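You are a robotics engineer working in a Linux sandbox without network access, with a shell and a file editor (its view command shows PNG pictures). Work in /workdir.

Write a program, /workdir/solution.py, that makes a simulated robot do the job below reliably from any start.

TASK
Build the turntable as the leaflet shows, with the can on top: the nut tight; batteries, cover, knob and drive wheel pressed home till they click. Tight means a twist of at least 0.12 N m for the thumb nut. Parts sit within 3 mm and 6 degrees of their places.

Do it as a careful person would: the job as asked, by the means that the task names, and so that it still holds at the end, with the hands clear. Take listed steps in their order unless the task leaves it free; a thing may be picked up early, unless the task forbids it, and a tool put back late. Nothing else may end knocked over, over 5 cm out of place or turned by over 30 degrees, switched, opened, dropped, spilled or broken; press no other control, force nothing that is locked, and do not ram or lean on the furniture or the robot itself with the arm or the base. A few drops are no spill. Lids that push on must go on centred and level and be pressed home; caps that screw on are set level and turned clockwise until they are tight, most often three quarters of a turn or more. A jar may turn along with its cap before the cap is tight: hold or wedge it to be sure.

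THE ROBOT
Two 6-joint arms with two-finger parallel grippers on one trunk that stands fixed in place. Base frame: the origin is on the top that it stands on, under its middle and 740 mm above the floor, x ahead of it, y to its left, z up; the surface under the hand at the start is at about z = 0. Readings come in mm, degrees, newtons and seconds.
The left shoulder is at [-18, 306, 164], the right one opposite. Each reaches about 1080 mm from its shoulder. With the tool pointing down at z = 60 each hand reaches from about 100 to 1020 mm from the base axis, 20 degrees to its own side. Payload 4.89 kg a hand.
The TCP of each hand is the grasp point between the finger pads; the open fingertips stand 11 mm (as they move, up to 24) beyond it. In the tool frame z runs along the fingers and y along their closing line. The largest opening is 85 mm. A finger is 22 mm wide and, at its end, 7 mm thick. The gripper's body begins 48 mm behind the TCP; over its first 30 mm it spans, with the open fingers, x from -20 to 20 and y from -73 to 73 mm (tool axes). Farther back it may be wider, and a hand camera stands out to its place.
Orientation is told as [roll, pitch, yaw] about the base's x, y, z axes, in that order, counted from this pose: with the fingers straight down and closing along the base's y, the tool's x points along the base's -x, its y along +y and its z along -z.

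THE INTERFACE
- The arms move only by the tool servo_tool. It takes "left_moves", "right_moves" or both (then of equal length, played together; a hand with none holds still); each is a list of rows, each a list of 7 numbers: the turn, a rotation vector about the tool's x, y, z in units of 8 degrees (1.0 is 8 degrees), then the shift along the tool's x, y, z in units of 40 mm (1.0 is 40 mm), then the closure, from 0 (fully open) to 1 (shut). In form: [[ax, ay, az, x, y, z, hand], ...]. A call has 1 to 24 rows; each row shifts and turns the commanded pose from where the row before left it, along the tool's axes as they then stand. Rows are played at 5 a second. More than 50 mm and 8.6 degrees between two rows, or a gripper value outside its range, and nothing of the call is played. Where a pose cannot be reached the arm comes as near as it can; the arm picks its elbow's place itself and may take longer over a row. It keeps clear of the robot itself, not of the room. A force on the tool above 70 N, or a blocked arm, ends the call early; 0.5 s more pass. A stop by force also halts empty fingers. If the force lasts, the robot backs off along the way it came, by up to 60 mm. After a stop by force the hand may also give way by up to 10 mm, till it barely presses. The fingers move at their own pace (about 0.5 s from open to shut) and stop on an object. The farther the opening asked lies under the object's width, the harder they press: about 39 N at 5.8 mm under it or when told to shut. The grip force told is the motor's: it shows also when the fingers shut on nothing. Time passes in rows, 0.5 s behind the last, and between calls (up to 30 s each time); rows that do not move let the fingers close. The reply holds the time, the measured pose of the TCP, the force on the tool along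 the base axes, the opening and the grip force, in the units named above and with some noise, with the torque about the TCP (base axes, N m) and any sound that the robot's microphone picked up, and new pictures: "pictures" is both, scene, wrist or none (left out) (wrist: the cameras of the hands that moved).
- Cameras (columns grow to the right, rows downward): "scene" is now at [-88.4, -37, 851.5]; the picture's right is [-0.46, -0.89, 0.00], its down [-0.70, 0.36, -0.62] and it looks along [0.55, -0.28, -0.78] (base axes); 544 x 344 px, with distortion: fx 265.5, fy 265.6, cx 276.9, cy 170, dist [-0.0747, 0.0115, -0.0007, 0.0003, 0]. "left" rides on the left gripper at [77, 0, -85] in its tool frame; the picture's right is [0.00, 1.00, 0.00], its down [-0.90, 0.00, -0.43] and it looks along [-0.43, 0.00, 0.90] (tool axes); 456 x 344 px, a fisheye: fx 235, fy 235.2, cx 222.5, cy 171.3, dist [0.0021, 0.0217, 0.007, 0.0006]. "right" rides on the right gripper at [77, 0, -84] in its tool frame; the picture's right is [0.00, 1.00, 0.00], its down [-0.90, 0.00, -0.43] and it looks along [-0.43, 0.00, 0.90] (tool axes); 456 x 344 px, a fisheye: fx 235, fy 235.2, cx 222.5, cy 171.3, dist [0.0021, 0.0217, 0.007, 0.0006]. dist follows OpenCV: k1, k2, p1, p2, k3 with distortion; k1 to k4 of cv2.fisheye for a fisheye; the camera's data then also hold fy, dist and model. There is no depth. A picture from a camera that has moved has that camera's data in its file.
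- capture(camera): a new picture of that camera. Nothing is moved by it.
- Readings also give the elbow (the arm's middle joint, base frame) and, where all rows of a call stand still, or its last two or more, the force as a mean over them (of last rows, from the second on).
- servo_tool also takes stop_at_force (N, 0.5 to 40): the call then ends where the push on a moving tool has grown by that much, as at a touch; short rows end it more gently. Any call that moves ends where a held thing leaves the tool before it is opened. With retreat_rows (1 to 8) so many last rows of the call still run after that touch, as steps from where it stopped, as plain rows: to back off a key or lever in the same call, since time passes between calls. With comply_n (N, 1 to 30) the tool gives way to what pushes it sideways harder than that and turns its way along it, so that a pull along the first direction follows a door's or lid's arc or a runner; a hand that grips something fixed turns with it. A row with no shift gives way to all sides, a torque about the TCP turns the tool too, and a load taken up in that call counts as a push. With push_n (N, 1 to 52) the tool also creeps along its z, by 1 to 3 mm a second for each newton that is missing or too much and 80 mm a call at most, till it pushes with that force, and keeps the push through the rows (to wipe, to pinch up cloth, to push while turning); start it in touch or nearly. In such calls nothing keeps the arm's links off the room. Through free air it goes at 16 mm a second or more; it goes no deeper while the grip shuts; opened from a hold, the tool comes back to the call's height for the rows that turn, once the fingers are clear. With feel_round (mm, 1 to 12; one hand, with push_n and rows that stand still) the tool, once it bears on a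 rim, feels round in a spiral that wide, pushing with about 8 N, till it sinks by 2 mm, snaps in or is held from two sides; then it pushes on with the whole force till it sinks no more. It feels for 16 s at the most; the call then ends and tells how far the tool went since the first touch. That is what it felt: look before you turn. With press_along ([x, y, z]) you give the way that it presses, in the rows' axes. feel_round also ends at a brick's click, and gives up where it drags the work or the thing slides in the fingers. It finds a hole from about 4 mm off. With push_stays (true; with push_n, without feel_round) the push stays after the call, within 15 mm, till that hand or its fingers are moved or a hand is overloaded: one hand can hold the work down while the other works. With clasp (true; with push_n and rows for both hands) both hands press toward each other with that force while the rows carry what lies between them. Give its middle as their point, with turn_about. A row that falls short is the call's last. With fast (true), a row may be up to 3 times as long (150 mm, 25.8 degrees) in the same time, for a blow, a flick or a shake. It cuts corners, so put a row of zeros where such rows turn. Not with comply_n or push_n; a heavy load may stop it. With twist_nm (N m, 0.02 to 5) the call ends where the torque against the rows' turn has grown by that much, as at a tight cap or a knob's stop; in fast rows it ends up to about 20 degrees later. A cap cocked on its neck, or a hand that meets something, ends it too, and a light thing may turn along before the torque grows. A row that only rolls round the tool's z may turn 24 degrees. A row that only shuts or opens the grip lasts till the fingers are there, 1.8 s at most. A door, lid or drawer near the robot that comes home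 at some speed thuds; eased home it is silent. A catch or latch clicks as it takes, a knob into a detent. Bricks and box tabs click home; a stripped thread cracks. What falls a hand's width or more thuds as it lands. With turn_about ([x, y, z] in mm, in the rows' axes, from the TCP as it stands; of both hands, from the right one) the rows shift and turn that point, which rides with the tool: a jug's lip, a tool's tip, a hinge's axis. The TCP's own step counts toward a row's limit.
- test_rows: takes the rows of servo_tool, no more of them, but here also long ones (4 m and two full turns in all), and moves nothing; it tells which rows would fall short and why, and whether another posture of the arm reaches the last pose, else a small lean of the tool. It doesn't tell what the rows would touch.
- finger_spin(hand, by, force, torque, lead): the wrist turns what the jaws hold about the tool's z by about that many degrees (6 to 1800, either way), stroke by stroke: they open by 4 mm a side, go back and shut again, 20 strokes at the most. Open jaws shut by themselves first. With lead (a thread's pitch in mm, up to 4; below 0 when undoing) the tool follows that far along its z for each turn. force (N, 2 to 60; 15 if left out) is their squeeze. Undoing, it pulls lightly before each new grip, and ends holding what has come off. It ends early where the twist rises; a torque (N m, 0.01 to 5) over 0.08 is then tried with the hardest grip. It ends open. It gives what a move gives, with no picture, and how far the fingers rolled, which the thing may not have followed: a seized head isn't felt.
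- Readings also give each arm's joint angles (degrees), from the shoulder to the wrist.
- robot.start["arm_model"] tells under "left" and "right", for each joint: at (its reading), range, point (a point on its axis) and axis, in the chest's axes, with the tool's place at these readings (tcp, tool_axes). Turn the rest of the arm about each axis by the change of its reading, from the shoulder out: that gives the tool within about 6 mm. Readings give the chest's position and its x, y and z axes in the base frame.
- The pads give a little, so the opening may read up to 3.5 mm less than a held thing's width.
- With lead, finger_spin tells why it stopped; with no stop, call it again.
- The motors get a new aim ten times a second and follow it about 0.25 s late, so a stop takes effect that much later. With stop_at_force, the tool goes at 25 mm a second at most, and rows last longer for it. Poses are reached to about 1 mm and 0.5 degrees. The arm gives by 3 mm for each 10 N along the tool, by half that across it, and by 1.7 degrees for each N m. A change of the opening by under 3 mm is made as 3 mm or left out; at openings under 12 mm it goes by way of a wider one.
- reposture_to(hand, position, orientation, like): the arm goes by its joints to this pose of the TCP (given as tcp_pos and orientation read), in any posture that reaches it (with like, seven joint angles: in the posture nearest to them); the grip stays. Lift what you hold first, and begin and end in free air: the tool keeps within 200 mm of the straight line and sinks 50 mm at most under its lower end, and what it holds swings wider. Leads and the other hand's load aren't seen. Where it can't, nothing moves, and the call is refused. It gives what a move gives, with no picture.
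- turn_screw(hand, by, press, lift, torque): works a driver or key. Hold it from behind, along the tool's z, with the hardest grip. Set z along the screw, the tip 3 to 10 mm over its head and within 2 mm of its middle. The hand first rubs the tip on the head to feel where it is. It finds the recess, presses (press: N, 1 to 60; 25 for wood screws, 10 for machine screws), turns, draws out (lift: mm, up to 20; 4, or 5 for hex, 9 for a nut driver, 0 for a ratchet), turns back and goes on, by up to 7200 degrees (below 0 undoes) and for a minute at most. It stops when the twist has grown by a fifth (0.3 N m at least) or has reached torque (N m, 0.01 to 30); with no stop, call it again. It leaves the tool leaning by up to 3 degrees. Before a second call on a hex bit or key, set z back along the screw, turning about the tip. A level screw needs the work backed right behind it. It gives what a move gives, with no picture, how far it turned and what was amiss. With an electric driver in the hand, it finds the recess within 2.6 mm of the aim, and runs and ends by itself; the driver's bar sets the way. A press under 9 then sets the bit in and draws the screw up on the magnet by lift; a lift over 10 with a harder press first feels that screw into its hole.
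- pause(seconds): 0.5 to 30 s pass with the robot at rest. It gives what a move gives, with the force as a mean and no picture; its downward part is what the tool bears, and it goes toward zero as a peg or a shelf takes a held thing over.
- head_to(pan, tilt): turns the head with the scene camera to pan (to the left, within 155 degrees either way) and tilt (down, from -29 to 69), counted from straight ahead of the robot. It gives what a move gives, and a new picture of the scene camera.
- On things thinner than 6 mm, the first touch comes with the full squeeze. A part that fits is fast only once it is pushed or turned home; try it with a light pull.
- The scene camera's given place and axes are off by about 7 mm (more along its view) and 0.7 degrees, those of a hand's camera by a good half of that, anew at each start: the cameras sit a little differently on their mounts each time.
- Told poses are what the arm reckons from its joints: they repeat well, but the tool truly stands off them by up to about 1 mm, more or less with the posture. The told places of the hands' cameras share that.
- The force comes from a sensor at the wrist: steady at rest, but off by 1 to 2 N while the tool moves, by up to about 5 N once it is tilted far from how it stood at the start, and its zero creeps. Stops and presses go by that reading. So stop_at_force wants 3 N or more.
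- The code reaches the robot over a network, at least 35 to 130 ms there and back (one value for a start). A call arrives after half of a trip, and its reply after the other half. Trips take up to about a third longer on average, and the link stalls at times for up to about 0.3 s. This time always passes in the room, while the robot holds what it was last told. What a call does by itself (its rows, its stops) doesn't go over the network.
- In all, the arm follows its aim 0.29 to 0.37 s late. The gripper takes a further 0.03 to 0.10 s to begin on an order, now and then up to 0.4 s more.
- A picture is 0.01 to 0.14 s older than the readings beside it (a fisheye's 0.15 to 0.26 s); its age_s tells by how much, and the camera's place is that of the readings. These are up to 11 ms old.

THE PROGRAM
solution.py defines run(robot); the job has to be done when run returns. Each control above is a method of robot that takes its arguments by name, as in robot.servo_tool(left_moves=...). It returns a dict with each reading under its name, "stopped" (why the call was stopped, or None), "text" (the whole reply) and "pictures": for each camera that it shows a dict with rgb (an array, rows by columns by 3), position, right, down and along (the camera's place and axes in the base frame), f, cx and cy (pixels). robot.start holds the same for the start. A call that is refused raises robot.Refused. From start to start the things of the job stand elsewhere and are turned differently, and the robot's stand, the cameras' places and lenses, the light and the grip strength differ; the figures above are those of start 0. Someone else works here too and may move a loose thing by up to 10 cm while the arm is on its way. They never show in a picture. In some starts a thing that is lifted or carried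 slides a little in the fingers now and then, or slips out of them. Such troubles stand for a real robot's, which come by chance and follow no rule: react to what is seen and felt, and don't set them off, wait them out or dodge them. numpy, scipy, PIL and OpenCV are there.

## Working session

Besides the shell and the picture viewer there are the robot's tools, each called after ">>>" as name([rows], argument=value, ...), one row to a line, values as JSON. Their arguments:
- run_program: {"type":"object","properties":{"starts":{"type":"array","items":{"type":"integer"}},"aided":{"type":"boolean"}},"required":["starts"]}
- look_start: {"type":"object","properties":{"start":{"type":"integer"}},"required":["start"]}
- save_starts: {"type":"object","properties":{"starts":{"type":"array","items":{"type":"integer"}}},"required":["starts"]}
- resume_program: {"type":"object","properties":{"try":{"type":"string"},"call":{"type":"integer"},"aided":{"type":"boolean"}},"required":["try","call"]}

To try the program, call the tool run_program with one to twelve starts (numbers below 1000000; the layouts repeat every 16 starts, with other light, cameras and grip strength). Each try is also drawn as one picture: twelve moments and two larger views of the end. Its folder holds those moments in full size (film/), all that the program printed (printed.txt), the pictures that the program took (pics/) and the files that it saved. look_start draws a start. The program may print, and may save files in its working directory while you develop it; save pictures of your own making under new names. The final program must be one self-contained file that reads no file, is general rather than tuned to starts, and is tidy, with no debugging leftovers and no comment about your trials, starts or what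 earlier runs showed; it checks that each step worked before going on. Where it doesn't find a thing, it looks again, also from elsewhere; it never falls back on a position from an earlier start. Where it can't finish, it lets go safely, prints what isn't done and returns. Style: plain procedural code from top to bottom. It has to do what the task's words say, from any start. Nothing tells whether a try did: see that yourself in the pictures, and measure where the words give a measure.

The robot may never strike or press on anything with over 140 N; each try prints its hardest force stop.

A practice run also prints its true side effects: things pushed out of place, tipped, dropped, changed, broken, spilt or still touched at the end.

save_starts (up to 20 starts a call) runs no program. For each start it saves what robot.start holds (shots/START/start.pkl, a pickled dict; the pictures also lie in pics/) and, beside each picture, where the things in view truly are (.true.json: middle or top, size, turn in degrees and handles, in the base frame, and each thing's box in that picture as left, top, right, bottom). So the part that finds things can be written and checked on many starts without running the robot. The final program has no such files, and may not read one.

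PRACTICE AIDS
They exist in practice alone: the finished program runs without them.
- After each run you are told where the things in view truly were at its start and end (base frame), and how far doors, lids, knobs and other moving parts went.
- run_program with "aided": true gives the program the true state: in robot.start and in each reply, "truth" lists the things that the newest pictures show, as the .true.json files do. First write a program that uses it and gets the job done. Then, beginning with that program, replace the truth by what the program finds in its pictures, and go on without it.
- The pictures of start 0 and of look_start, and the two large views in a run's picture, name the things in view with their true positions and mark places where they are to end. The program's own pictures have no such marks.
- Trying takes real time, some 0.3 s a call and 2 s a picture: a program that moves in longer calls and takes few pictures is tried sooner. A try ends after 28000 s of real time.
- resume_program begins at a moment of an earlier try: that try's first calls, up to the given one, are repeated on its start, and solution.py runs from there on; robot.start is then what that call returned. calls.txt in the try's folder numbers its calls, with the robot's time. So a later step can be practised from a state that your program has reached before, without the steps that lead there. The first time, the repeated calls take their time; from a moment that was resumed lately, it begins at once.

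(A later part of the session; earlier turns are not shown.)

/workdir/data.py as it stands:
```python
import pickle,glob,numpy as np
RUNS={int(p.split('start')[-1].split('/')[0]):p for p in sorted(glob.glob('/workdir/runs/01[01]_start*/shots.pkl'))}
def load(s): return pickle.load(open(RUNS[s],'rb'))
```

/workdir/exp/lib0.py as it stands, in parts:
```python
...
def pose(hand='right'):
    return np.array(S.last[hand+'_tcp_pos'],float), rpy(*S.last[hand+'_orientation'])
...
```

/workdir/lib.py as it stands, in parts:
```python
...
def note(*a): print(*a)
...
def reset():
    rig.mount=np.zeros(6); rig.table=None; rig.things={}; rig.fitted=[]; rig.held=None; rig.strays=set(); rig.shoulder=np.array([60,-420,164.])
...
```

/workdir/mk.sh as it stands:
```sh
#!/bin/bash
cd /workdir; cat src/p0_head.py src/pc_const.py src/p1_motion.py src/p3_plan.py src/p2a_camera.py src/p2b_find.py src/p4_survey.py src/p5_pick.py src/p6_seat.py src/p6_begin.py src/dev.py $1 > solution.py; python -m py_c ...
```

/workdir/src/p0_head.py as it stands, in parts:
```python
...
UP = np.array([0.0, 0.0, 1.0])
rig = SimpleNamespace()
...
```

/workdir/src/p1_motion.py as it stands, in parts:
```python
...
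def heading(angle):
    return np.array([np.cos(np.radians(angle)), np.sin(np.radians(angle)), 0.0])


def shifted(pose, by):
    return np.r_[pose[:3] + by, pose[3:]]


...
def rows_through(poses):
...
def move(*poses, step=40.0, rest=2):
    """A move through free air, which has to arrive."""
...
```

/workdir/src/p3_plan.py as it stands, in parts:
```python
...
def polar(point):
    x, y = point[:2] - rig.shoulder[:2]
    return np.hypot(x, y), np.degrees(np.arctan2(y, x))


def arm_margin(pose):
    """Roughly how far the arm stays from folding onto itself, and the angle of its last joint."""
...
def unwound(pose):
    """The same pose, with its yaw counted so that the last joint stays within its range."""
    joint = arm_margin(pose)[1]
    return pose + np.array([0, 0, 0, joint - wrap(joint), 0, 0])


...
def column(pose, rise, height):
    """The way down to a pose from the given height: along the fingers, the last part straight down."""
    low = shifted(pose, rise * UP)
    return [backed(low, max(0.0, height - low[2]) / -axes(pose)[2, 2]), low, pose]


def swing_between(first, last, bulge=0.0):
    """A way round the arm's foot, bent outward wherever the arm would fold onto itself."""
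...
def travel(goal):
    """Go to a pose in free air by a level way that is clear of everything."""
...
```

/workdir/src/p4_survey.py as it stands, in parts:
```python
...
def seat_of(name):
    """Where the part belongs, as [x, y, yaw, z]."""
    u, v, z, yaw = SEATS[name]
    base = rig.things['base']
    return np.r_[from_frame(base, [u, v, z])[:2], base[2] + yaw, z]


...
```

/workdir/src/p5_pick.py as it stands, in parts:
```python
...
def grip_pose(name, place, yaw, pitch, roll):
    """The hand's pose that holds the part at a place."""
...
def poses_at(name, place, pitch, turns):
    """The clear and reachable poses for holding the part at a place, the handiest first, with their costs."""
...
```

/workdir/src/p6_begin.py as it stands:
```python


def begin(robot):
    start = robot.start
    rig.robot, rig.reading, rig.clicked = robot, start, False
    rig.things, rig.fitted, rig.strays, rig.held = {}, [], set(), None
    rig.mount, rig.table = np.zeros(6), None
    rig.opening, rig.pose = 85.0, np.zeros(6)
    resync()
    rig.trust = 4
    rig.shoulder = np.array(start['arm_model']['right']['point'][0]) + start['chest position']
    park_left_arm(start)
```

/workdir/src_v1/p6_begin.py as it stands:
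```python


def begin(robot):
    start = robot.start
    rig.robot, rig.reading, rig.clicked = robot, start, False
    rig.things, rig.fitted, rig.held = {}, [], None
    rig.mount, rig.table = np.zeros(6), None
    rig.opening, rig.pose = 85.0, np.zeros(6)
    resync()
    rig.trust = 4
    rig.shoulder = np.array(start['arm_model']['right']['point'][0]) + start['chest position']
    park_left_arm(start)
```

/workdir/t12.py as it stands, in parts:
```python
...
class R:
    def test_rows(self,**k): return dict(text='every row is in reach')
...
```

>>> run_program(starts=[6,14,10,0])

```text
start 6: the program ran to its end; ended at 901 s after 1033 calls; force stops 0; side effects: none; picture: runs/019_start6/film.png
truly, at the start (base frame, mm): turntable base middle [283.0, -513.0, 40.0], turned -80.0 degrees; motor middle [63.0, -604.0, 21.0], turned -170.0 degrees; roller middle [262.0, -126.0, 16.0], turned -88.0 degrees; roller middle [264.0, -170.0, 16.0], turned -88.0 degrees; roller middle [265.0, -214.0, 16.0], turned -88.0 degrees; roller middle [266.0, -258.0, 16.0], turned -88.0 degrees; ball bearing middle [83.0, -708.0, 5.0], turned -156.0 degrees; platter middle [382.0, -212.0, 11.0], turned 177.0 degrees; plinth middle [322.0, -765.0, 20.0], turned 160.0 degrees; display can middle [354.0, -879.0, 64.0], turned -80.0 degrees; battery middle [199.0, -150.0, 15.0], turned -88.0 degrees; battery middle [201.0, -238.0, 15.0], turned -88.0 degrees; battery cover middle [244.0, -870.0, 8.0], turned -92.0 degrees; speed knob middle [124.0, -627.0, 9.0], turned -163.0 degrees; drive wheel middle [257.0, -701.0, 6.0], turned -179.0 degrees; thumb nut middle [199.0, -703.0, 6.0], turned -173.0 degrees
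truly, at the end (base frame, mm): turntable base middle [283.0, -513.0, 40.0], turned -80.0 degrees; roller middle [282.0, -509.0, 41.0], turned 100.0 degrees; roller middle [265.0, -410.0, 41.0], turned 100.0 degrees; roller middle [206.0, -57.0, 8.0], turned -90.0 degrees; roller middle [323.0, -451.0, 41.0], turned -169.0 degrees; platter middle [382.0, -212.0, 11.0], turned 177.0 degrees; plinth middle [322.0, -765.0, 20.0], turned 160.0 degrees; display can middle [354.0, -879.0, 64.0], turned -80.0 degrees; battery middle [349.0, -591.0, 21.0], turned -80.0 degrees; battery middle [324.0, -596.0, 21.0], turned -79.0 degrees; battery cover middle [336.0, -593.0, 38.0], turned -80.0 degrees; speed knob middle [251.0, -609.0, 43.0], turned -167.0 degrees; drive wheel middle [340.0, -509.0, 52.0], turned -168.0 degrees; long black tile middle [206.0, -6.0, 4.0], turned -88.0 degrees; parts board middle [230.0, -193.0, 5.0], turned -89.0 degrees; long beige tile middle [212.0, 101.0, 4.0], turned -91.0 degrees
Trouble: the battery 2 slipped out.
Trouble: no way was found to reach the roller 4 and its seat.
Trouble: no way was found to reach the roller 4 and its seat.
Trouble: no way was found to reach the roller 4 and its seat.
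Trouble: no way was found to reach the roller 4 and its seat.
Trouble: no way was found to reach the roller 4 and its seat.
FAILED the roller 4 could not be fitted [205.8 -56.7  64.4  90.    0.    0. ]

start 14: the program ran to its end; ended at 972 s after 531 calls; force stops 0; side effects: none; picture: runs/019_start14/film.png
truly, at the start (base frame, mm): turntable base middle [437.0, -453.0, 40.0], turned -98.0 degrees; motor middle [159.0, -528.0, 21.0], turned 166.0 degrees; roller middle [187.0, -180.0, 16.0], turned -54.0 degrees; roller middle [213.0, -216.0, 16.0], turned -54.0 degrees; roller middle [239.0, -251.0, 16.0], turned -54.0 degrees; roller middle [265.0, -287.0, 16.0], turned -54.0 degrees; ball bearing middle [350.0, -643.0, 5.0], turned -171.0 degrees; platter middle [474.0, -164.0, 11.0], turned 158.0 degrees; plinth middle [414.0, -685.0, 20.0], turned 171.0 degrees; display can middle [534.0, -752.0, 64.0], turned -114.0 degrees; battery middle [149.0, -236.0, 15.0], turned -54.0 degrees; battery middle [200.0, -307.0, 15.0], turned -54.0 degrees; battery cover middle [449.0, -821.0, 8.0], turned -72.0 degrees; speed knob middle [256.0, -704.0, 9.0], turned 165.0 degrees; drive wheel middle [303.0, -700.0, 6.0], turned -175.0 degrees; thumb nut middle [273.0, -617.0, 6.0], turned -142.0 degrees
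truly, at the end (base frame, mm): turntable base middle [436.0, -453.0, 40.0], turned -97.0 degrees; roller middle [449.0, -348.0, 41.0], turned -97.0 degrees; roller middle [436.0, -448.0, 41.0], turned -97.0 degrees; roller middle [393.0, -392.0, 41.0], turned -7.0 degrees; roller middle [492.0, -404.0, 41.0], turned -7.0 degrees; ball bearing middle [443.0, -398.0, 44.0], turned -132.0 degrees; platter middle [443.0, -398.0, 60.0], turned 122.0 degrees; plinth middle [442.0, -398.0, 77.0], turned -152.0 degrees; display can middle [442.0, -398.0, 154.0], turned -91.0 degrees; battery middle [450.0, -543.0, 21.0], turned -97.0 degrees; battery middle [475.0, -546.0, 21.0], turned -98.0 degrees; battery cover middle [462.0, -545.0, 38.0], turned -97.0 degrees; speed knob middle [377.0, -534.0, 43.0], turned 142.0 degrees; drive wheel middle [491.0, -465.0, 52.0], turned -123.0 degrees; thumb nut middle [442.0, -398.0, 78.0], turned -69.0 degrees; turntable leaflet middle [664.0, -476.0, 133.0], turned -89.0 degrees
done

start 10: the program ran to its end; ended at 1056 s after 621 calls; force stops 0; side effects: none; picture: runs/019_start10/film.png
truly, at the start (base frame, mm): turntable base middle [292.0, -494.0, 40.0], turned -79.0 degrees; motor middle [144.0, -649.0, 21.0], turned 153.0 degrees; roller middle [222.0, -166.0, 16.0], turned -110.0 degrees; roller middle [207.0, -208.0, 16.0], turned -110.0 degrees; roller middle [192.0, -249.0, 16.0], turned -110.0 degrees; roller middle [177.0, -290.0, 16.0], turned -110.0 degrees; ball bearing middle [192.0, -688.0, 5.0], turned 160.0 degrees; platter middle [535.0, -282.0, 11.0], turned -178.0 degrees; plinth middle [399.0, -723.0, 20.0], turned -146.0 degrees; display can middle [441.0, -839.0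, 64.0], turned -119.0 degrees; battery middle [155.0, -165.0, 15.0], turned -110.0 degrees; battery middle [124.0, -248.0, 15.0], turned -110.0 degrees; battery cover middle [343.0, -841.0, 8.0], turned -88.0 degrees; speed knob middle [244.0, -748.0, 9.0], turned -180.0 degrees; drive wheel middle [239.0, -677.0, 6.0], turned 179.0 degrees; thumb nut middle [304.0, -696.0, 6.0], turned 174.0 degrees
truly, at the end (base frame, mm): turntable base middle [292.0, -493.0, 40.0], turned -79.0 degrees; roller middle [292.0, -489.0, 41.0], turned 101.0 degrees; roller middle [273.0, -391.0, 41.0], turned 101.0 degrees; roller middle [331.0, -430.0, 41.0], turned -169.0 degrees; roller middle [233.0, -449.0, 41.0], turned -169.0 degrees; platter middle [282.0, -439.0, 60.0], turned -167.0 degrees; plinth middle [282.0, -440.0, 77.0], turned -75.0 degrees; display can middle [281.0, -440.0, 154.0], turned -93.0 degrees; battery middle [359.0, -570.0, 21.0], turned -79.0 degrees; battery middle [334.0, -575.0, 21.0], turned -78.0 degrees; battery cover middle [347.0, -573.0, 38.0], turned -79.0 degrees; speed knob middle [262.0, -589.0, 43.0], turned -168.0 degrees; drive wheel middle [348.0, -488.0, 52.0], turned -94.0 degrees; thumb nut middle [282.0, -439.0, 78.0], turned 76.0 degrees; trivet leaflet middle [567.0, 316.0, 133.0], turned -89.0 degrees; trivet base middle [278.0, 326.0, 9.0], turned -89.0 degrees
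Trouble: the nut slipped out.
Trouble: the nut does not go into its seat.
done

start 0: the program ran to its end; ended at 860 s after 504 calls; force stops 0; side effects: none; picture: runs/019_start0/film.png
truly, at the start (base frame, mm): turntable base middle [306.0, -493.0, 40.0], turned -97.0 degrees; motor middle [148.0, -558.0, 21.0], turned 168.0 degrees; roller middle [243.0, -156.0, 16.0], turned -88.0 degrees; roller middle [245.0, -200.0, 16.0], turned -88.0 degrees; roller middle [247.0, -244.0, 16.0], turned -88.0 degrees; roller middle [249.0, -288.0, 16.0], turned -88.0 degrees; ball bearing middle [160.0, -702.0, 5.0], turned -169.0 degrees; platter middle [381.0, -208.0, 11.0], turned 172.0 degrees; plinth middle [395.0, -743.0, 20.0], turned -176.0 degrees; display can middle [480.0, -824.0, 64.0], turned -102.0 degrees; battery middle [180.0, -181.0, 15.0], turned -88.0 degrees; battery middle [184.0, -269.0, 15.0], turned -88.0 degrees; battery cover middle [367.0, -855.0, 8.0], turned -107.0 degrees; speed knob middle [254.0, -732.0, 9.0], turned -180.0 degrees; drive wheel middle [264.0, -783.0, 6.0], turned -153.0 degrees; thumb nut middle [247.0, -680.0, 6.0], turned 164.0 degrees
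truly, at the end (base frame, mm): turntable base middle [306.0, -492.0, 40.0], turned -96.0 degrees; roller middle [317.0, -388.0, 41.0], turned 84.0 degrees; roller middle [306.0, -488.0, 41.0], turned 85.0 degrees; roller middle [262.0, -432.0, 41.0], turned 175.0 degrees; roller middle [361.0, -443.0, 41.0], turned 174.0 degrees; platter middle [312.0, -438.0, 60.0], turned 121.0 degrees; plinth middle [311.0, -437.0, 77.0], turned -152.0 degrees; display can middle [311.0, -438.0, 154.0], turned -78.0 degrees; battery middle [346.0, -585.0, 21.0], turned -96.0 degrees; battery middle [321.0, -582.0, 21.0], turned -96.0 degrees; battery cover middle [334.0, -584.0, 38.0], turned -96.0 degrees; speed knob middle [248.0, -574.0, 43.0], turned -171.0 degrees; drive wheel middle [361.0, -503.0, 52.0], turned -114.0 degrees; trivet leaflet middle [569.0, 317.0, 133.0], turned -89.0 degrees; turntable leaflet middle [556.0, -535.0, 133.0], turned -94.0 degrees; trivet base middle [280.0, 327.0, 9.0], turned -89.0 degrees
done
```

```bash
cd /workdir; ls runs | tail -6; grep -v -E "sight|slide|carry|\] base|top " runs/019_start10/log.txt | cut -c1-260 | sed -n '1,200p' | tail -52
```

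```text
017_start3
018_start3
019_start0
019_start10
019_start14
019_start6
[50]   sunk [ 0.1  0.4 -1.8] [-1.   0.7  6.6]
[51] in seat roller 4 [0.98] [1.2 0. ] -2.0999999999999943
[51] plan bearing [ 192.  -688.    26.1  -90.     0.     0. ] [ 282.3 -440.7   64.8   -4.2    0.     0. ]
[53] grip bearing 23.7 42.5 [ 0.3  0.4  0.8 -0.1  0.2 -0.1] [0.8 0.4 0. ]
[54]   sunk [ 0.6  1.1 31.3] [ 0.9 -1.4  5.1]
[54] pressed bearing 0.0 46.7 False
[55] in seat bearing [0.68] [0.3 0. ] 0.0
[55] plan platter [ 534.  -280.    33.8    0.     0.     0. ] [ 281.8 -440.8   82.8   11.     0.     0. ]
[57] grip platter 35.9 43.0 [ 0.4  0.1 -0.1  0.   0.1  0. ] [ 0.6 -0.1 -0.1]
[58]   sunk [0.4 0.5 0.6] [-2.1  1.3  7.4]
[59] in seat platter [0.96] [-0.2 -0.2] 0.0
[59] plan nut [ 304.  -696.    26.6  -75.     0.     0. ] [ 281.9 -440.9   98.6  -79.     0.     0. ]
[61] grip nut 24.8 42.4 [ 0.3 -0.  -0.6  0.1  0.2  0.1] [ 0.8  0.2 -0.3]
[61] STOPPED stopped in row 6 (right hand): the held thing left the tool; the commanded pose is now the measured one
[61] TROUBLE the nut slipped out [ 323.8 -622.5   80.8  -75.8   -0.4   -0.1]
[67] survey again ['nut'] {'nut': array([ 326., -648.,    0.,    0.])}
[69] examine nut [ 326. -648.    0.    0.] [ 326.3 -648.  -180.     1.9]
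[69] plan nut [ 326.3 -648.    28.5  -75.     0.     0. ] [ 281.9 -441.4   98.6  -79.     0.     0. ]
[71] grip nut 24.8 42.5 [-0.2  0.  -0.   0.  -0.1  0. ] [ 0.5  0.5 -0.2]
[72]   sunk [-0.7 -0.1  9.4] [-1.8  0.9  6.4]
[72]   sunk [-0.3  0.4  9.8] [-1.3  1.3  5.9]
[72]   sunk [-0.1  0.2  9.9] [-1.   1.3  8.8]
[72]   sunk [ 0.1 -0.6  9.7] [-0.7  1.5  6.1]
[72]   sunk [ 0.4 -0.7 10.2] [-0.7  1.4  5.8]
[72]   sunk [ 0.8 -0.3 10.1] [-1.5  1.7  5.6]
[72]   sunk [0.5 0.3 9.6] [-1.7  0.8  5.9]
[72]   sunk [-1.   0.3 10.2] [-0.8  0.3  5.6]
[72]   sunk [-1.  -0.9 11. ] [-0.2  1.   5.5]
[72]   sunk [ 0.3 -1.1 10.7] [-0.6  1.5  5.7]
[72]   sunk [ 2.4 -0.4 11.8] [-0.8  1.3  5.5]
[72]   sunk [ 1.5  0.1 11.8] [-0.9  0.6  5.5]
[72]   sunk [-0.5  1.9 14.1] [-1.2  0.7  5.7]
[72] TROUBLE the nut does not go into its seat [ 284.2 -439.4  113.7  -78.5    0.2    0.3]
[72]   sunk [-276.    91.8  -66.2] [-1.1 -0.3  6.6]
[78] survey again ['nut'] {'nut': array([ 318., -150.,    0.,    0.])}
[80] examine nut [ 318. -150.    0.    0.] [ 318.5 -149.9 -180.     0.3]
[80] plan nut [ 318.5 -149.9   26.6   30.     0.     0. ] [ 282.2 -441.1   98.6  -78.9    0.     0. ]
[82] grip nut 24.8 42.5 [-0.2 -0.5 -0.2  0.   0.   0. ] [ 0.3 -0.1 -0.5]
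[83]   sunk [-0.1  0.3  5.9] [-1.6  0.9  6.4]
[83] ['time: 869.4', 'fingers rolled: 1010.0', 'strokes: 7'] [ 282.7 -440.    75.8] ['stopped', 'text', 'time', 'left_tcp_pos', 'left_orientation', 'left_ft_force', 'left_mean force', 'left_torque', 'left_opening', 'left_gripper_force', 'left_joint angles', 'l
[83] ['time: 929.9', 'fingers rolled: 900.0', 'strokes: 6'] [ 281.6 -439.8   73.7] ['stopped', 'text', 'time', 'left_tcp_pos', 'left_orientation', 'left_ft_force', 'left_mean force', 'left_torque', 'left_opening', 'left_gripper_force', 'left_joint angles', 'le
[83] STOPPED the twist at the wrist rose to the torque asked for
[83] ['time: 963.4', 'fingers rolled: 231.0', 'strokes: 4', 'stopped: the twist at the wrist rose to the torque asked for'] [ 282.5 -439.8   72.3] ['stopped', 'text', 'time', 'left_tcp_pos', 'left_orientation', 'left_ft_force', 'left_mean force', 'left_torque'
[84] in seat nut [0.9] [0.3 0.3] 0.0
[84] plan plinth [ 398. -724.   36.  -60.    0.    0.] [ 281.9 -439.6   93.    11.1    0.     0. ]
[86] grip plinth 55.5 42.4 [-0.2  0.1  0.3 -0.4 -0.1  0.1] [ 1.3 -0.3 -0.3]
[87]   sunk [0.3 0.1 0.3] [-1.7  0.5  6.4]
[88] in seat plinth [0.93] [0.3 0.5] 0.0
[88] plan can [ 440.  -836.    93.8  -60.     0.     0. ] [ 281.8 -439.9  183.8  -33.8    0.     0. ]
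[90] grip can 44.8 42.7 [-0.5 -0.2  0.9 -0.2 -0.1  0. ] [ 1.  -0.1 -0.5]
[91]   sunk [0.5 0.  0.3] [-1.4  0.2  6.6]
[92] in seat can [0.62] [ 0.6 -0.9] 0.0
```

```bash
cd /workdir && grep -v -E "sight|slide|\] base|top " runs/019_start6/log.txt | cut -c1-200 | head -24;  tail -12 runs/019_start6/log.txt | cut -c1-200; grep -h "fingers rolled" runs/019*/log.txt | cut -c1-170
```

```text
[11] calibrate 0.9 [ 283.4 -513.8  -79.5]
[11] survey {'base': array([ 283.4, -513.8,  -79.5]), 'leaflet': array([ 422., -584.,  -94.]), 'can': array([ 356., -876.,    0.,    0.]), 'plinth': array([ 322., -764.,    0.,    0.]), 'platter': arr
[11] plan battery 1 [ 200.  -150.    36.7  -90.     0.     0. ] [ 349.1 -591.1   41.8  -79.5    0.     0. ]
[13] grip battery 1 14.1 33.1 [-0.3  0.2  0.5  0.1  0.2 -0.1] [-0.3 -0.1  0.9]
[13] carry 35 [34.8 41.  41.  41.  39.  39.  49.  49.  49.  49.  49.  49. ] 64.44949498311169
[14]   sunk [ 0.  -0.6  7.3] [-1.9  0.3  5.1]
[14] SOUND {'heard': 'snap'}
[14] pressed battery 1 0.4 12.0 True
[15] in seat battery 1 [0.84] [-0.2 -3.2] -0.15000000000000568
[15] plan battery 2 [ 203.9 -238.    36.6  -90.     0.    -5. ] [ 324.8 -595.8   41.8  -79.5    0.     0. ]
[17] grip battery 2 14.1 21.3 [ 0.1  0.8  0.7  0.   0.1 -0.1] [-0.6 -0.4  0.6]
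[17] STOPPED stopped in row 3 (right hand): the held thing left the tool; the commanded pose is now the measured one
[17] TROUBLE the battery 2 slipped out [ 203.1 -236.8   57.3  -88.5    0.1   -5.1]
[23] survey again ['battery 2'] {'battery 2': array([ 202. , -238. ,  -90. ,   15.3])}
[25] examine battery 2 [ 200. -238.  -90.    7.] [ 201.1 -237.5  -88.6   15. ]
[25] plan battery 2 [ 203.  -237.5   36.4  -88.6    0.    -5. ] [ 325.2 -595.9   41.8  -79.4    0.     0. ]
[27] grip battery 2 14.1 19.4 [ 0.5  0.2 -0.3  0.2 -0.1 -0.1] [-0.1  0.4  0.4]
[27] carry 29 [35.2 40.9 40.9 41.  41.  49.  49.  62.  62.  62.  62.  62.  62.  49.  54.4] 22.785314880858692
[28]   sunk [0.3 0.6 6.8] [0.5 0.8 6.3]
[28] SOUND {'heard': 'snap'}
[28] pressed battery 2 0.6 11.9 True
[29] in seat battery 2 [0.8] [-0.1 -3.5] 0.29999999999999716
[29] plan knob [ 124.9 -633.5   29.8  -75.    10.     0. ] [ 252.5 -612.6   63.8  -79.6   10.     0. ]
[31] grip knob 23.9 31.3 [-0.6 -0.1 -0.3  0.1  0.  -0.3] [0.1 0.1 0.1]
[89] TROUBLE no way was found to reach the roller 4 and its seat [205.8 -55.9  64.4  90.   -0.    0. ]
[90] base 1.0 [0.  4.3 0.2]
[95] survey again ['roller 4'] {'roller 4': array([ 208.,  -62., -105.,   16.])}
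[97] examine roller 4 [210. -56. -15.   8.] [205.8 -55.7 -91.1   7.8]
[97] plan roller 4 [205.8 -55.7  28.9  88.9   0.    0. ] [206.  -56.   28.9  90.    0.    0. ]
[98] sight roller 4 [-0.  -0.5  2.   0. ]
[99] sight roller 4 [-0.3 -0.   2.4  0. ]
[99] grip roller 4 15.6 20.3 [-0.3 -0.4 -0.1 -0.1  0.2  0. ] [-0.4  0.2  0.4]
[99] carry 2 [28. 28.] 141.85695877100642
[99]   sunk [-410.1   56.8  -33. ] [-1.2 -1.2  5.8]
[99] TROUBLE no way was found to reach the roller 4 and its seat [205.8 -56.7  64.4  90.    0.    0. ]
[99] FAILED the roller 4 could not be fitted
[62] ['time: 673.3', 'fingers rolled: 1050.0', 'strokes: 7'] [ 311.9 -438.    76. ] ['stopped', 'text', 'time', 'left_tcp_pos', 'left_orientation', 'left_ft_force', 'left
[62] ['time: 736.0', 'fingers rolled: 900.0', 'strokes: 6'] [ 311.9 -437.5   73.7] ['stopped', 'text', 'time', 'left_tcp_pos', 'left_orientation', 'left_ft_force', 'left_
[62] ['time: 768.5', 'fingers rolled: 203.0', 'strokes: 4', 'stopped: the twist at the wrist rose to the torque asked for'] [ 312.  -437.8   74.1] ['stopped', 'text', 'ti
[83] ['time: 869.4', 'fingers rolled: 1010.0', 'strokes: 7'] [ 282.7 -440.    75.8] ['stopped', 'text', 'time', 'left_tcp_pos', 'left_orientation', 'left_ft_force', 'left
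[83] ['time: 929.9', 'fingers rolled: 900.0', 'strokes: 6'] [ 281.6 -439.8   73.7] ['stopped', 'text', 'time', 'left_tcp_pos', 'left_orientation', 'left_ft_force', 'left_
[83] ['time: 963.4', 'fingers rolled: 231.0', 'strokes: 4', 'stopped: the twist at the wrist rose to the torque asked for'] [ 282.5 -439.8   72.3] ['stopped', 'text', 'ti
[67] ['time: 780.3', 'fingers rolled: 1050.0', 'strokes: 7'] [ 443.3 -398.5   75.1] ['stopped', 'text', 'time', 'left_tcp_pos', 'left_orientation', 'left_ft_force', 'left
[67] ['time: 842.3', 'fingers rolled: 900.0', 'strokes: 6'] [ 442.4 -398.2   71.8] ['stopped', 'text', 'time', 'left_tcp_pos', 'left_orientation', 'left_ft_force', 'left_
[67] ['time: 876.3', 'fingers rolled: 201.0', 'strokes: 4', 'stopped: the twist at the wrist rose to the torque asked for'] [ 442.1 -398.1   71.1] ['stopped', 'text', 'ti
```

```bash
cd /workdir && cat > t13.py <<'E'
from lib import *
reset()
d=pickle.load(open('runs/019_start6/shots.pkl','rb'))
s=[s for s in d if s['tag']=='roller 3'][-1]
rig.things=s['things']; rig.fitted=s['fitted']
name='roller 4'; seat=seat_of(name); print(seat,polar(seat),rig.things[name])
for turn in (0,180):
  for pitch in range(-45,46,5):
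    out=[]
    for roll in (-15,0,15):
        p=unwound(grip_pose(name,seat,seat[2]+turn,pitch,roll))
        out.append((round(arm_margin(p)[0]),round(arm_margin(p)[1]),[round(arm_margin(q)[0]) for q in column(p,20,150)[:2]]))
    print(turn,pitch,out,len(poses_at(name,seat,pitch,[turn])),len(poses_at(name,rig.things[name],pitch,[turn])))
E
python t13.py; grep -c test_rows runs/019_start6/calls.txt
```

```text
[ 224.57 -468.8    10.44   41.  ] (np.float64(171.6504503055176), np.float64(-16.515667001928595)) [ 266. -214. -105.   16.]
0 -45 [(-102, 132, [-82, -88]), (-97, 157, [-94, -82]), (-116, 178, [-93, -98])] 0 7
0 -40 [(-93, 148, [-75, -77]), (-89, 168, [-82, -74]), (-107, -173, [-90, -102])] 0 7
0 -35 [(-88, -174, [-65, -80]), (-83, -178, [-81, -76]), (-121, -161, [-86, -108])] 0 7
0 -30 [(-121, -131, [-53, -118]), (-90, -165, [-73, -80]), (-128, -148, [-81, -115])] 0 7
0 -25 [(-122, -111, [-61, -132]), (-97, -152, [-59, -86]), (-120, -134, [-75, -139])] 0 7
0 -20 [(-113, -102, [-63, -118]), (-102, -141, [-58, -102]), (-106, -121, [-63, -112])] 0 7
0 -15 [(-107, -98, [-62, -111]), (-113, -132, [-64, -116]), (-81, -109, [-45, -84])] 0 7
0 -10 [(-104, -96, [-61, -107]), (-111, -109, [-67, -113]), (-56, -98, [-23, -57])] 0 7
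0 -5 [(-77, -81, [-60, -72]), (-59, -88, [-38, -59]), (-32, -89, [-1, -34])] 0 7
0 0 [(-48, -60, [-5, -28]), (-27, -75, [-5, -27]), (-12, -81, [20, -13])] 0 6
0 5 [(-39, -49, [18, -19]), (-7, -65, [21, -4]), (6, -73, [40, 5])] 1 5
0 10 [(-23, -43, [34, -4]), (6, -58, [43, 15]), (22, -67, [59, 22])] 4 3
0 15 [(-4, -38, [51, 8]), (21, -52, [61, 27]), (37, -62, [76, 36])] 6 2
0 20 [(15, -35, [68, 20]), (33, -48, [79, 38]), (50, -57, [92, 49])] 7 1
0 25 [(27, -32, [86, 32]), (45, -44, [95, 49]), (62, -53, [108, 60])] 7 1
0 30 [(40, -30, [104, 44]), (56, -41, [111, 61]), (72, -49, [124, 71])] 7 0
0 35 [(52, -29, [123, 56]), (67, -38, [128, 72]), (82, -46, [140, 80])] 7 0
0 40 [(64, -28, [142, 68]), (79, -36, [145, 83]), (91, -43, [157, 89])] 7 0
0 45 [(76, -27, [160, 79]), (90, -34, [163, 93]), (100, -41, [175, 97])] 7 0
180 -45 [(100, 139, [175, 97]), (95, 146, [163, 93]), (93, 153, [160, 90])] 7 0
180 -40 [(91, 137, [157, 89]), (87, 144, [145, 84]), (85, 152, [142, 82])] 7 0
180 -35 [(82, 134, [140, 80]), (77, 142, [128, 75]), (73, 151, [124, 73])] 7 0
180 -30 [(72, 131, [124, 71]), (67, 139, [111, 66]), (54, 150, [108, 64])] 7 0
180 -25 [(62, 127, [108, 60]), (54, 136, [95, 55]), (34, 148, [91, 49])] 7 1
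180 -20 [(50, 123, [92, 49]), (38, 132, [79, 43]), (15, 145, [75, 31])] 7 1
180 -15 [(37, 118, [76, 36]), (21, 128, [61, 30]), (-4, 142, [59, 13])] 6 2
180 -10 [(22, 113, [59, 22]), (6, 122, [43, 15]), (-23, 137, [41, -4])] 4 3
180 -5 [(6, 107, [40, 5]), (-7, 115, [21, -4]), (-39, 131, [21, -19])] 1 5
180 0 [(-12, 99, [20, -13]), (-27, 105, [-5, -27]), (-48, 120, [-5, -28])] 0 6
180 5 [(-32, 91, [-1, -34]), (-59, 92, [-38, -59]), (-77, 99, [-60, -72])] 0 7
180 10 [(-56, 82, [-23, -57]), (-111, 71, [-67, -113]), (-104, 84, [-61, -107])] 0 7
180 15 [(-81, 71, [-45, -84]), (-113, 48, [-64, -116]), (-107, 82, [-62, -111])] 0 7
180 20 [(-106, 59, [-63, -112]), (-102, 39, [-58, -102]), (-113, 78, [-63, -118])] 0 7
180 25 [(-120, 46, [-75, -139]), (-97, 28, [-50, -86]), (-122, 69, [-61, -132])] 0 7
180 30 [(-128, 32, [-81, -115]), (-90, 15, [-45, -80]), (-121, 49, [-53, -118])] 0 7
180 35 [(-121, 19, [-86, -108]), (-83, 2, [-47, -76]), (-88, 6, [-65, -80])] 0 7
180 40 [(-107, 7, [-90, -102]), (-89, -12, [-53, -74]), (-93, -32, [-75, -77])] 0 7
180 45 [(-116, -2, [-93, -98]), (-97, -23, [-67, -82]), (-102, -48, [-82, -88])] 0 7
510
```

```bash
cd /workdir && cat > exp/d5.py <<'E'
def run(robot):
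    begin(robot)
    rig.things['base']=np.array([283.4,-513.8,-79.5])
    move(shifted(rig.pose,(310-rig.pose[2])*UP))
    travel(unwound(np.array([323.,-451,120,10,0,0])))
    name='roller 4'; seat=seat_of(name)
    for turn,sg in ((0,1),(180,-1)):
      for pitch in (10,15,20,25,30,35):
        for roll in (0,10):
            p=unwound(grip_pose(name,seat,seat[2]+turn,sg*pitch,sg*roll))
            poses=column(p,20,150)
            way=list(swing_between(column(rig.pose,0,poses[0][2])[0],poses[0]))
            way=way[::-max(1,len(way)//8)][::-1]+poses[1:]
            inward=-4*heading(polar(poses[-1])[1])
            way+=[shifted(poses[-1],inward-3*UP),shifted(poses[-2],inward)]
            t=robot.test_rows(right_moves=rows_through(way))['text']
            note(turn,sg*pitch,sg*roll,len(way),[round(arm_margin(w)[0]) for w in way],t[:420].replace('\n',' '))
E
./mk.sh exp/d5.py
```

```text
(no output)
```

>>> run_program(starts=[6])

```text
start 6: the program ran to its end; ended at 12 s after 27 calls; force stops 0; side effects: none; picture: runs/020_start6/film.png
truly, at the start (base frame, mm): turntable base middle [283.0, -513.0, 40.0], turned -80.0 degrees; motor middle [63.0, -604.0, 21.0], turned -170.0 degrees; roller middle [262.0, -126.0, 16.0], turned -88.0 degrees; roller middle [264.0, -170.0, 16.0], turned -88.0 degrees; roller middle [265.0, -214.0, 16.0], turned -88.0 degrees; roller middle [266.0, -258.0, 16.0], turned -88.0 degrees; ball bearing middle [83.0, -708.0, 5.0], turned -156.0 degrees; platter middle [382.0, -212.0, 11.0], turned 177.0 degrees; plinth middle [322.0, -765.0, 20.0], turned 160.0 degrees; display can middle [354.0, -879.0, 64.0], turned -80.0 degrees; battery middle [199.0, -150.0, 15.0], turned -88.0 degrees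; battery middle [201.0, -238.0, 15.0], turned -88.0 degrees; battery cover middle [244.0, -870.0, 8.0], turned -92.0 degrees; speed knob middle [124.0, -627.0, 9.0], turned -163.0 degrees; drive wheel middle [257.0, -701.0, 6.0], turned -179.0 degrees; thumb nut middle [199.0, -703.0, 6.0], turned -173.0 degrees
truly, at the end (base frame, mm): turntable base middle [283.0, -513.0, 40.0], turned -80.0 degrees; roller middle [262.0, -126.0, 16.0], turned -88.0 degrees; roller middle [264.0, -170.0, 16.0], turned -88.0 degrees; roller middle [265.0, -214.0, 16.0], turned -88.0 degrees; roller middle [266.0, -258.0, 16.0], turned -88.0 degrees; platter middle [382.0, -212.0, 11.0], turned 177.0 degrees; plinth middle [322.0, -765.0, 20.0], turned 160.0 degrees; display can middle [354.0, -879.0, 64.0], turned -80.0 degrees; battery middle [199.0, -150.0, 15.0], turned -88.0 degrees; battery middle [201.0, -238.0, 15.0], turned -88.0 degrees; battery cover middle [244.0, -870.0, 8.0], turned -92.0 degrees; speed knob middle [124.0, -627.0, 9.0], turned -163.0 degrees; drive wheel middle [257.0, -701.0, 6.0], turned -179.0 degrees; thumb nut middle [199.0, -703.0, 6.0], turned -173.0 degrees; turntable leaflet middle [518.0, -587.0, 133.0], turned -94.0 degrees; parts board middle [230.0, -193.0, 5.0], turned -88.0 degrees
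```

```bash
cd /workdir && cat runs/020*/log.txt | cut -c1-420
```

```text
[0] 0 10 0 12 [90, 85, 79, 74, 68, 59, 51, 42, 14, 6, 1, 10] right hand would fall short: row 9, 10, 11, 12 (row 9: the arm would meet the robot's body; short by 53.0 mm and 0.0 degrees; no clear posture reaches the last pose from here; it does with the tool turned by [-12.0, 9.0, 2.0] degrees about the base axes)
[0] 0 10 10 12 [90, 87, 84, 79, 72, 65, 58, 52, 18, 19, 14, 14] right hand would fall short: row 9, 10, 11, 12 (row 9: the arm would meet the robot's body; short by 47.0 mm and 0.0 degrees; no clear posture reaches the last pose from here; it does with the tool turned by [-12.0, 8.0, 4.0] degrees about the base axes)
[0] 0 15 0 11 [90, 87, 83, 80, 75, 68, 61, 26, 21, 16, 23] every row is in reach
[0] 0 15 10 11 [90, 89, 89, 85, 80, 75, 70, 33, 34, 30, 29] every row is in reach
[0] 0 20 0 10 [90, 90, 89, 88, 84, 78, 38, 33, 29, 34] every row is in reach
[0] 0 20 10 10 [90, 93, 95, 93, 90, 86, 46, 47, 43, 42] every row is in reach
[0] 0 25 0 10 [90, 93, 96, 99, 98, 95, 49, 45, 40, 45] every row is in reach
[0] 0 25 10 10 [90, 96, 102, 104, 104, 103, 58, 59, 55, 54] every row is in reach
[0] 0 30 0 9 [90, 99, 107, 112, 111, 61, 56, 51, 57] every row is in reach
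[0] 0 30 10 9 [90, 102, 113, 117, 119, 69, 70, 66, 64] every row is in reach
[0] 0 35 0 10 [90, 101, 111, 121, 126, 128, 72, 67, 63, 68] every row is in reach
[0] 0 35 10 10 [90, 104, 117, 126, 131, 135, 78, 80, 76, 74] every row is in reach
[0] 180 -10 0 12 [69, 46, 36, 40, 56, 53, 49, 42, 14, 6, 1, 10] right hand would fall short: row 9, 10, 11, 12 (row 9: the arm would meet the robot's body; short by 53.0 mm and 0.0 degrees; no clear posture reaches the last pose from here; it does with the tool turned by [-12.0, 9.0, 2.0] degrees about the base axes)
[0] 180 -10 -10 12 [70, 52, 47, 57, 75, 71, 63, 52, 18, 19, 14, 14] right hand would fall short: row 9, 10, 11, 12 (row 9: the arm would meet the robot's body; short by 47.0 mm and 0.0 degrees; no clear posture reaches the last pose from here; it does with the tool turned by [-12.0, 8.0, 4.0] degrees about the base axes)
[0] 180 -15 0 12 [69, 45, 36, 44, 65, 66, 65, 61, 30, 21, 16, 25] every row is in reach
[0] 180 -15 -10 12 [70, 50, 47, 61, 82, 82, 78, 70, 33, 34, 30, 29] every row is in reach
[0] 180 -20 0 12 [68, 44, 36, 50, 74, 78, 80, 78, 43, 37, 32, 39] every row is in reach
[0] 180 -20 -10 12 [69, 49, 48, 66, 90, 92, 92, 86, 46, 47, 43, 42] every row is in reach
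[0] 180 -25 0 12 [67, 43, 37, 56, 78, 90, 94, 95, 55, 54, 49, 51] every row is in reach
[0] 180 -25 -10 12 [68, 48, 49, 72, 97, 103, 105, 103, 58, 59, 55, 54] every row is in reach
[0] 180 -30 0 12 [67, 42, 38, 63, 80, 101, 109, 111, 66, 67, 63, 61] every row is in reach
[0] 180 -30 -10 12 [68, 47, 50, 78, 102, 113, 119, 119, 69, 70, 66, 64] every row is in reach
[0] 180 -35 0 12 [66, 41, 40, 62, 83, 113, 123, 128, 75, 77, 73, 71] every row is in reach
[0] 180 -35 -10 12 [67, 47, 52, 78, 105, 124, 133, 135, 78, 80, 76, 74] every row is in reach
```

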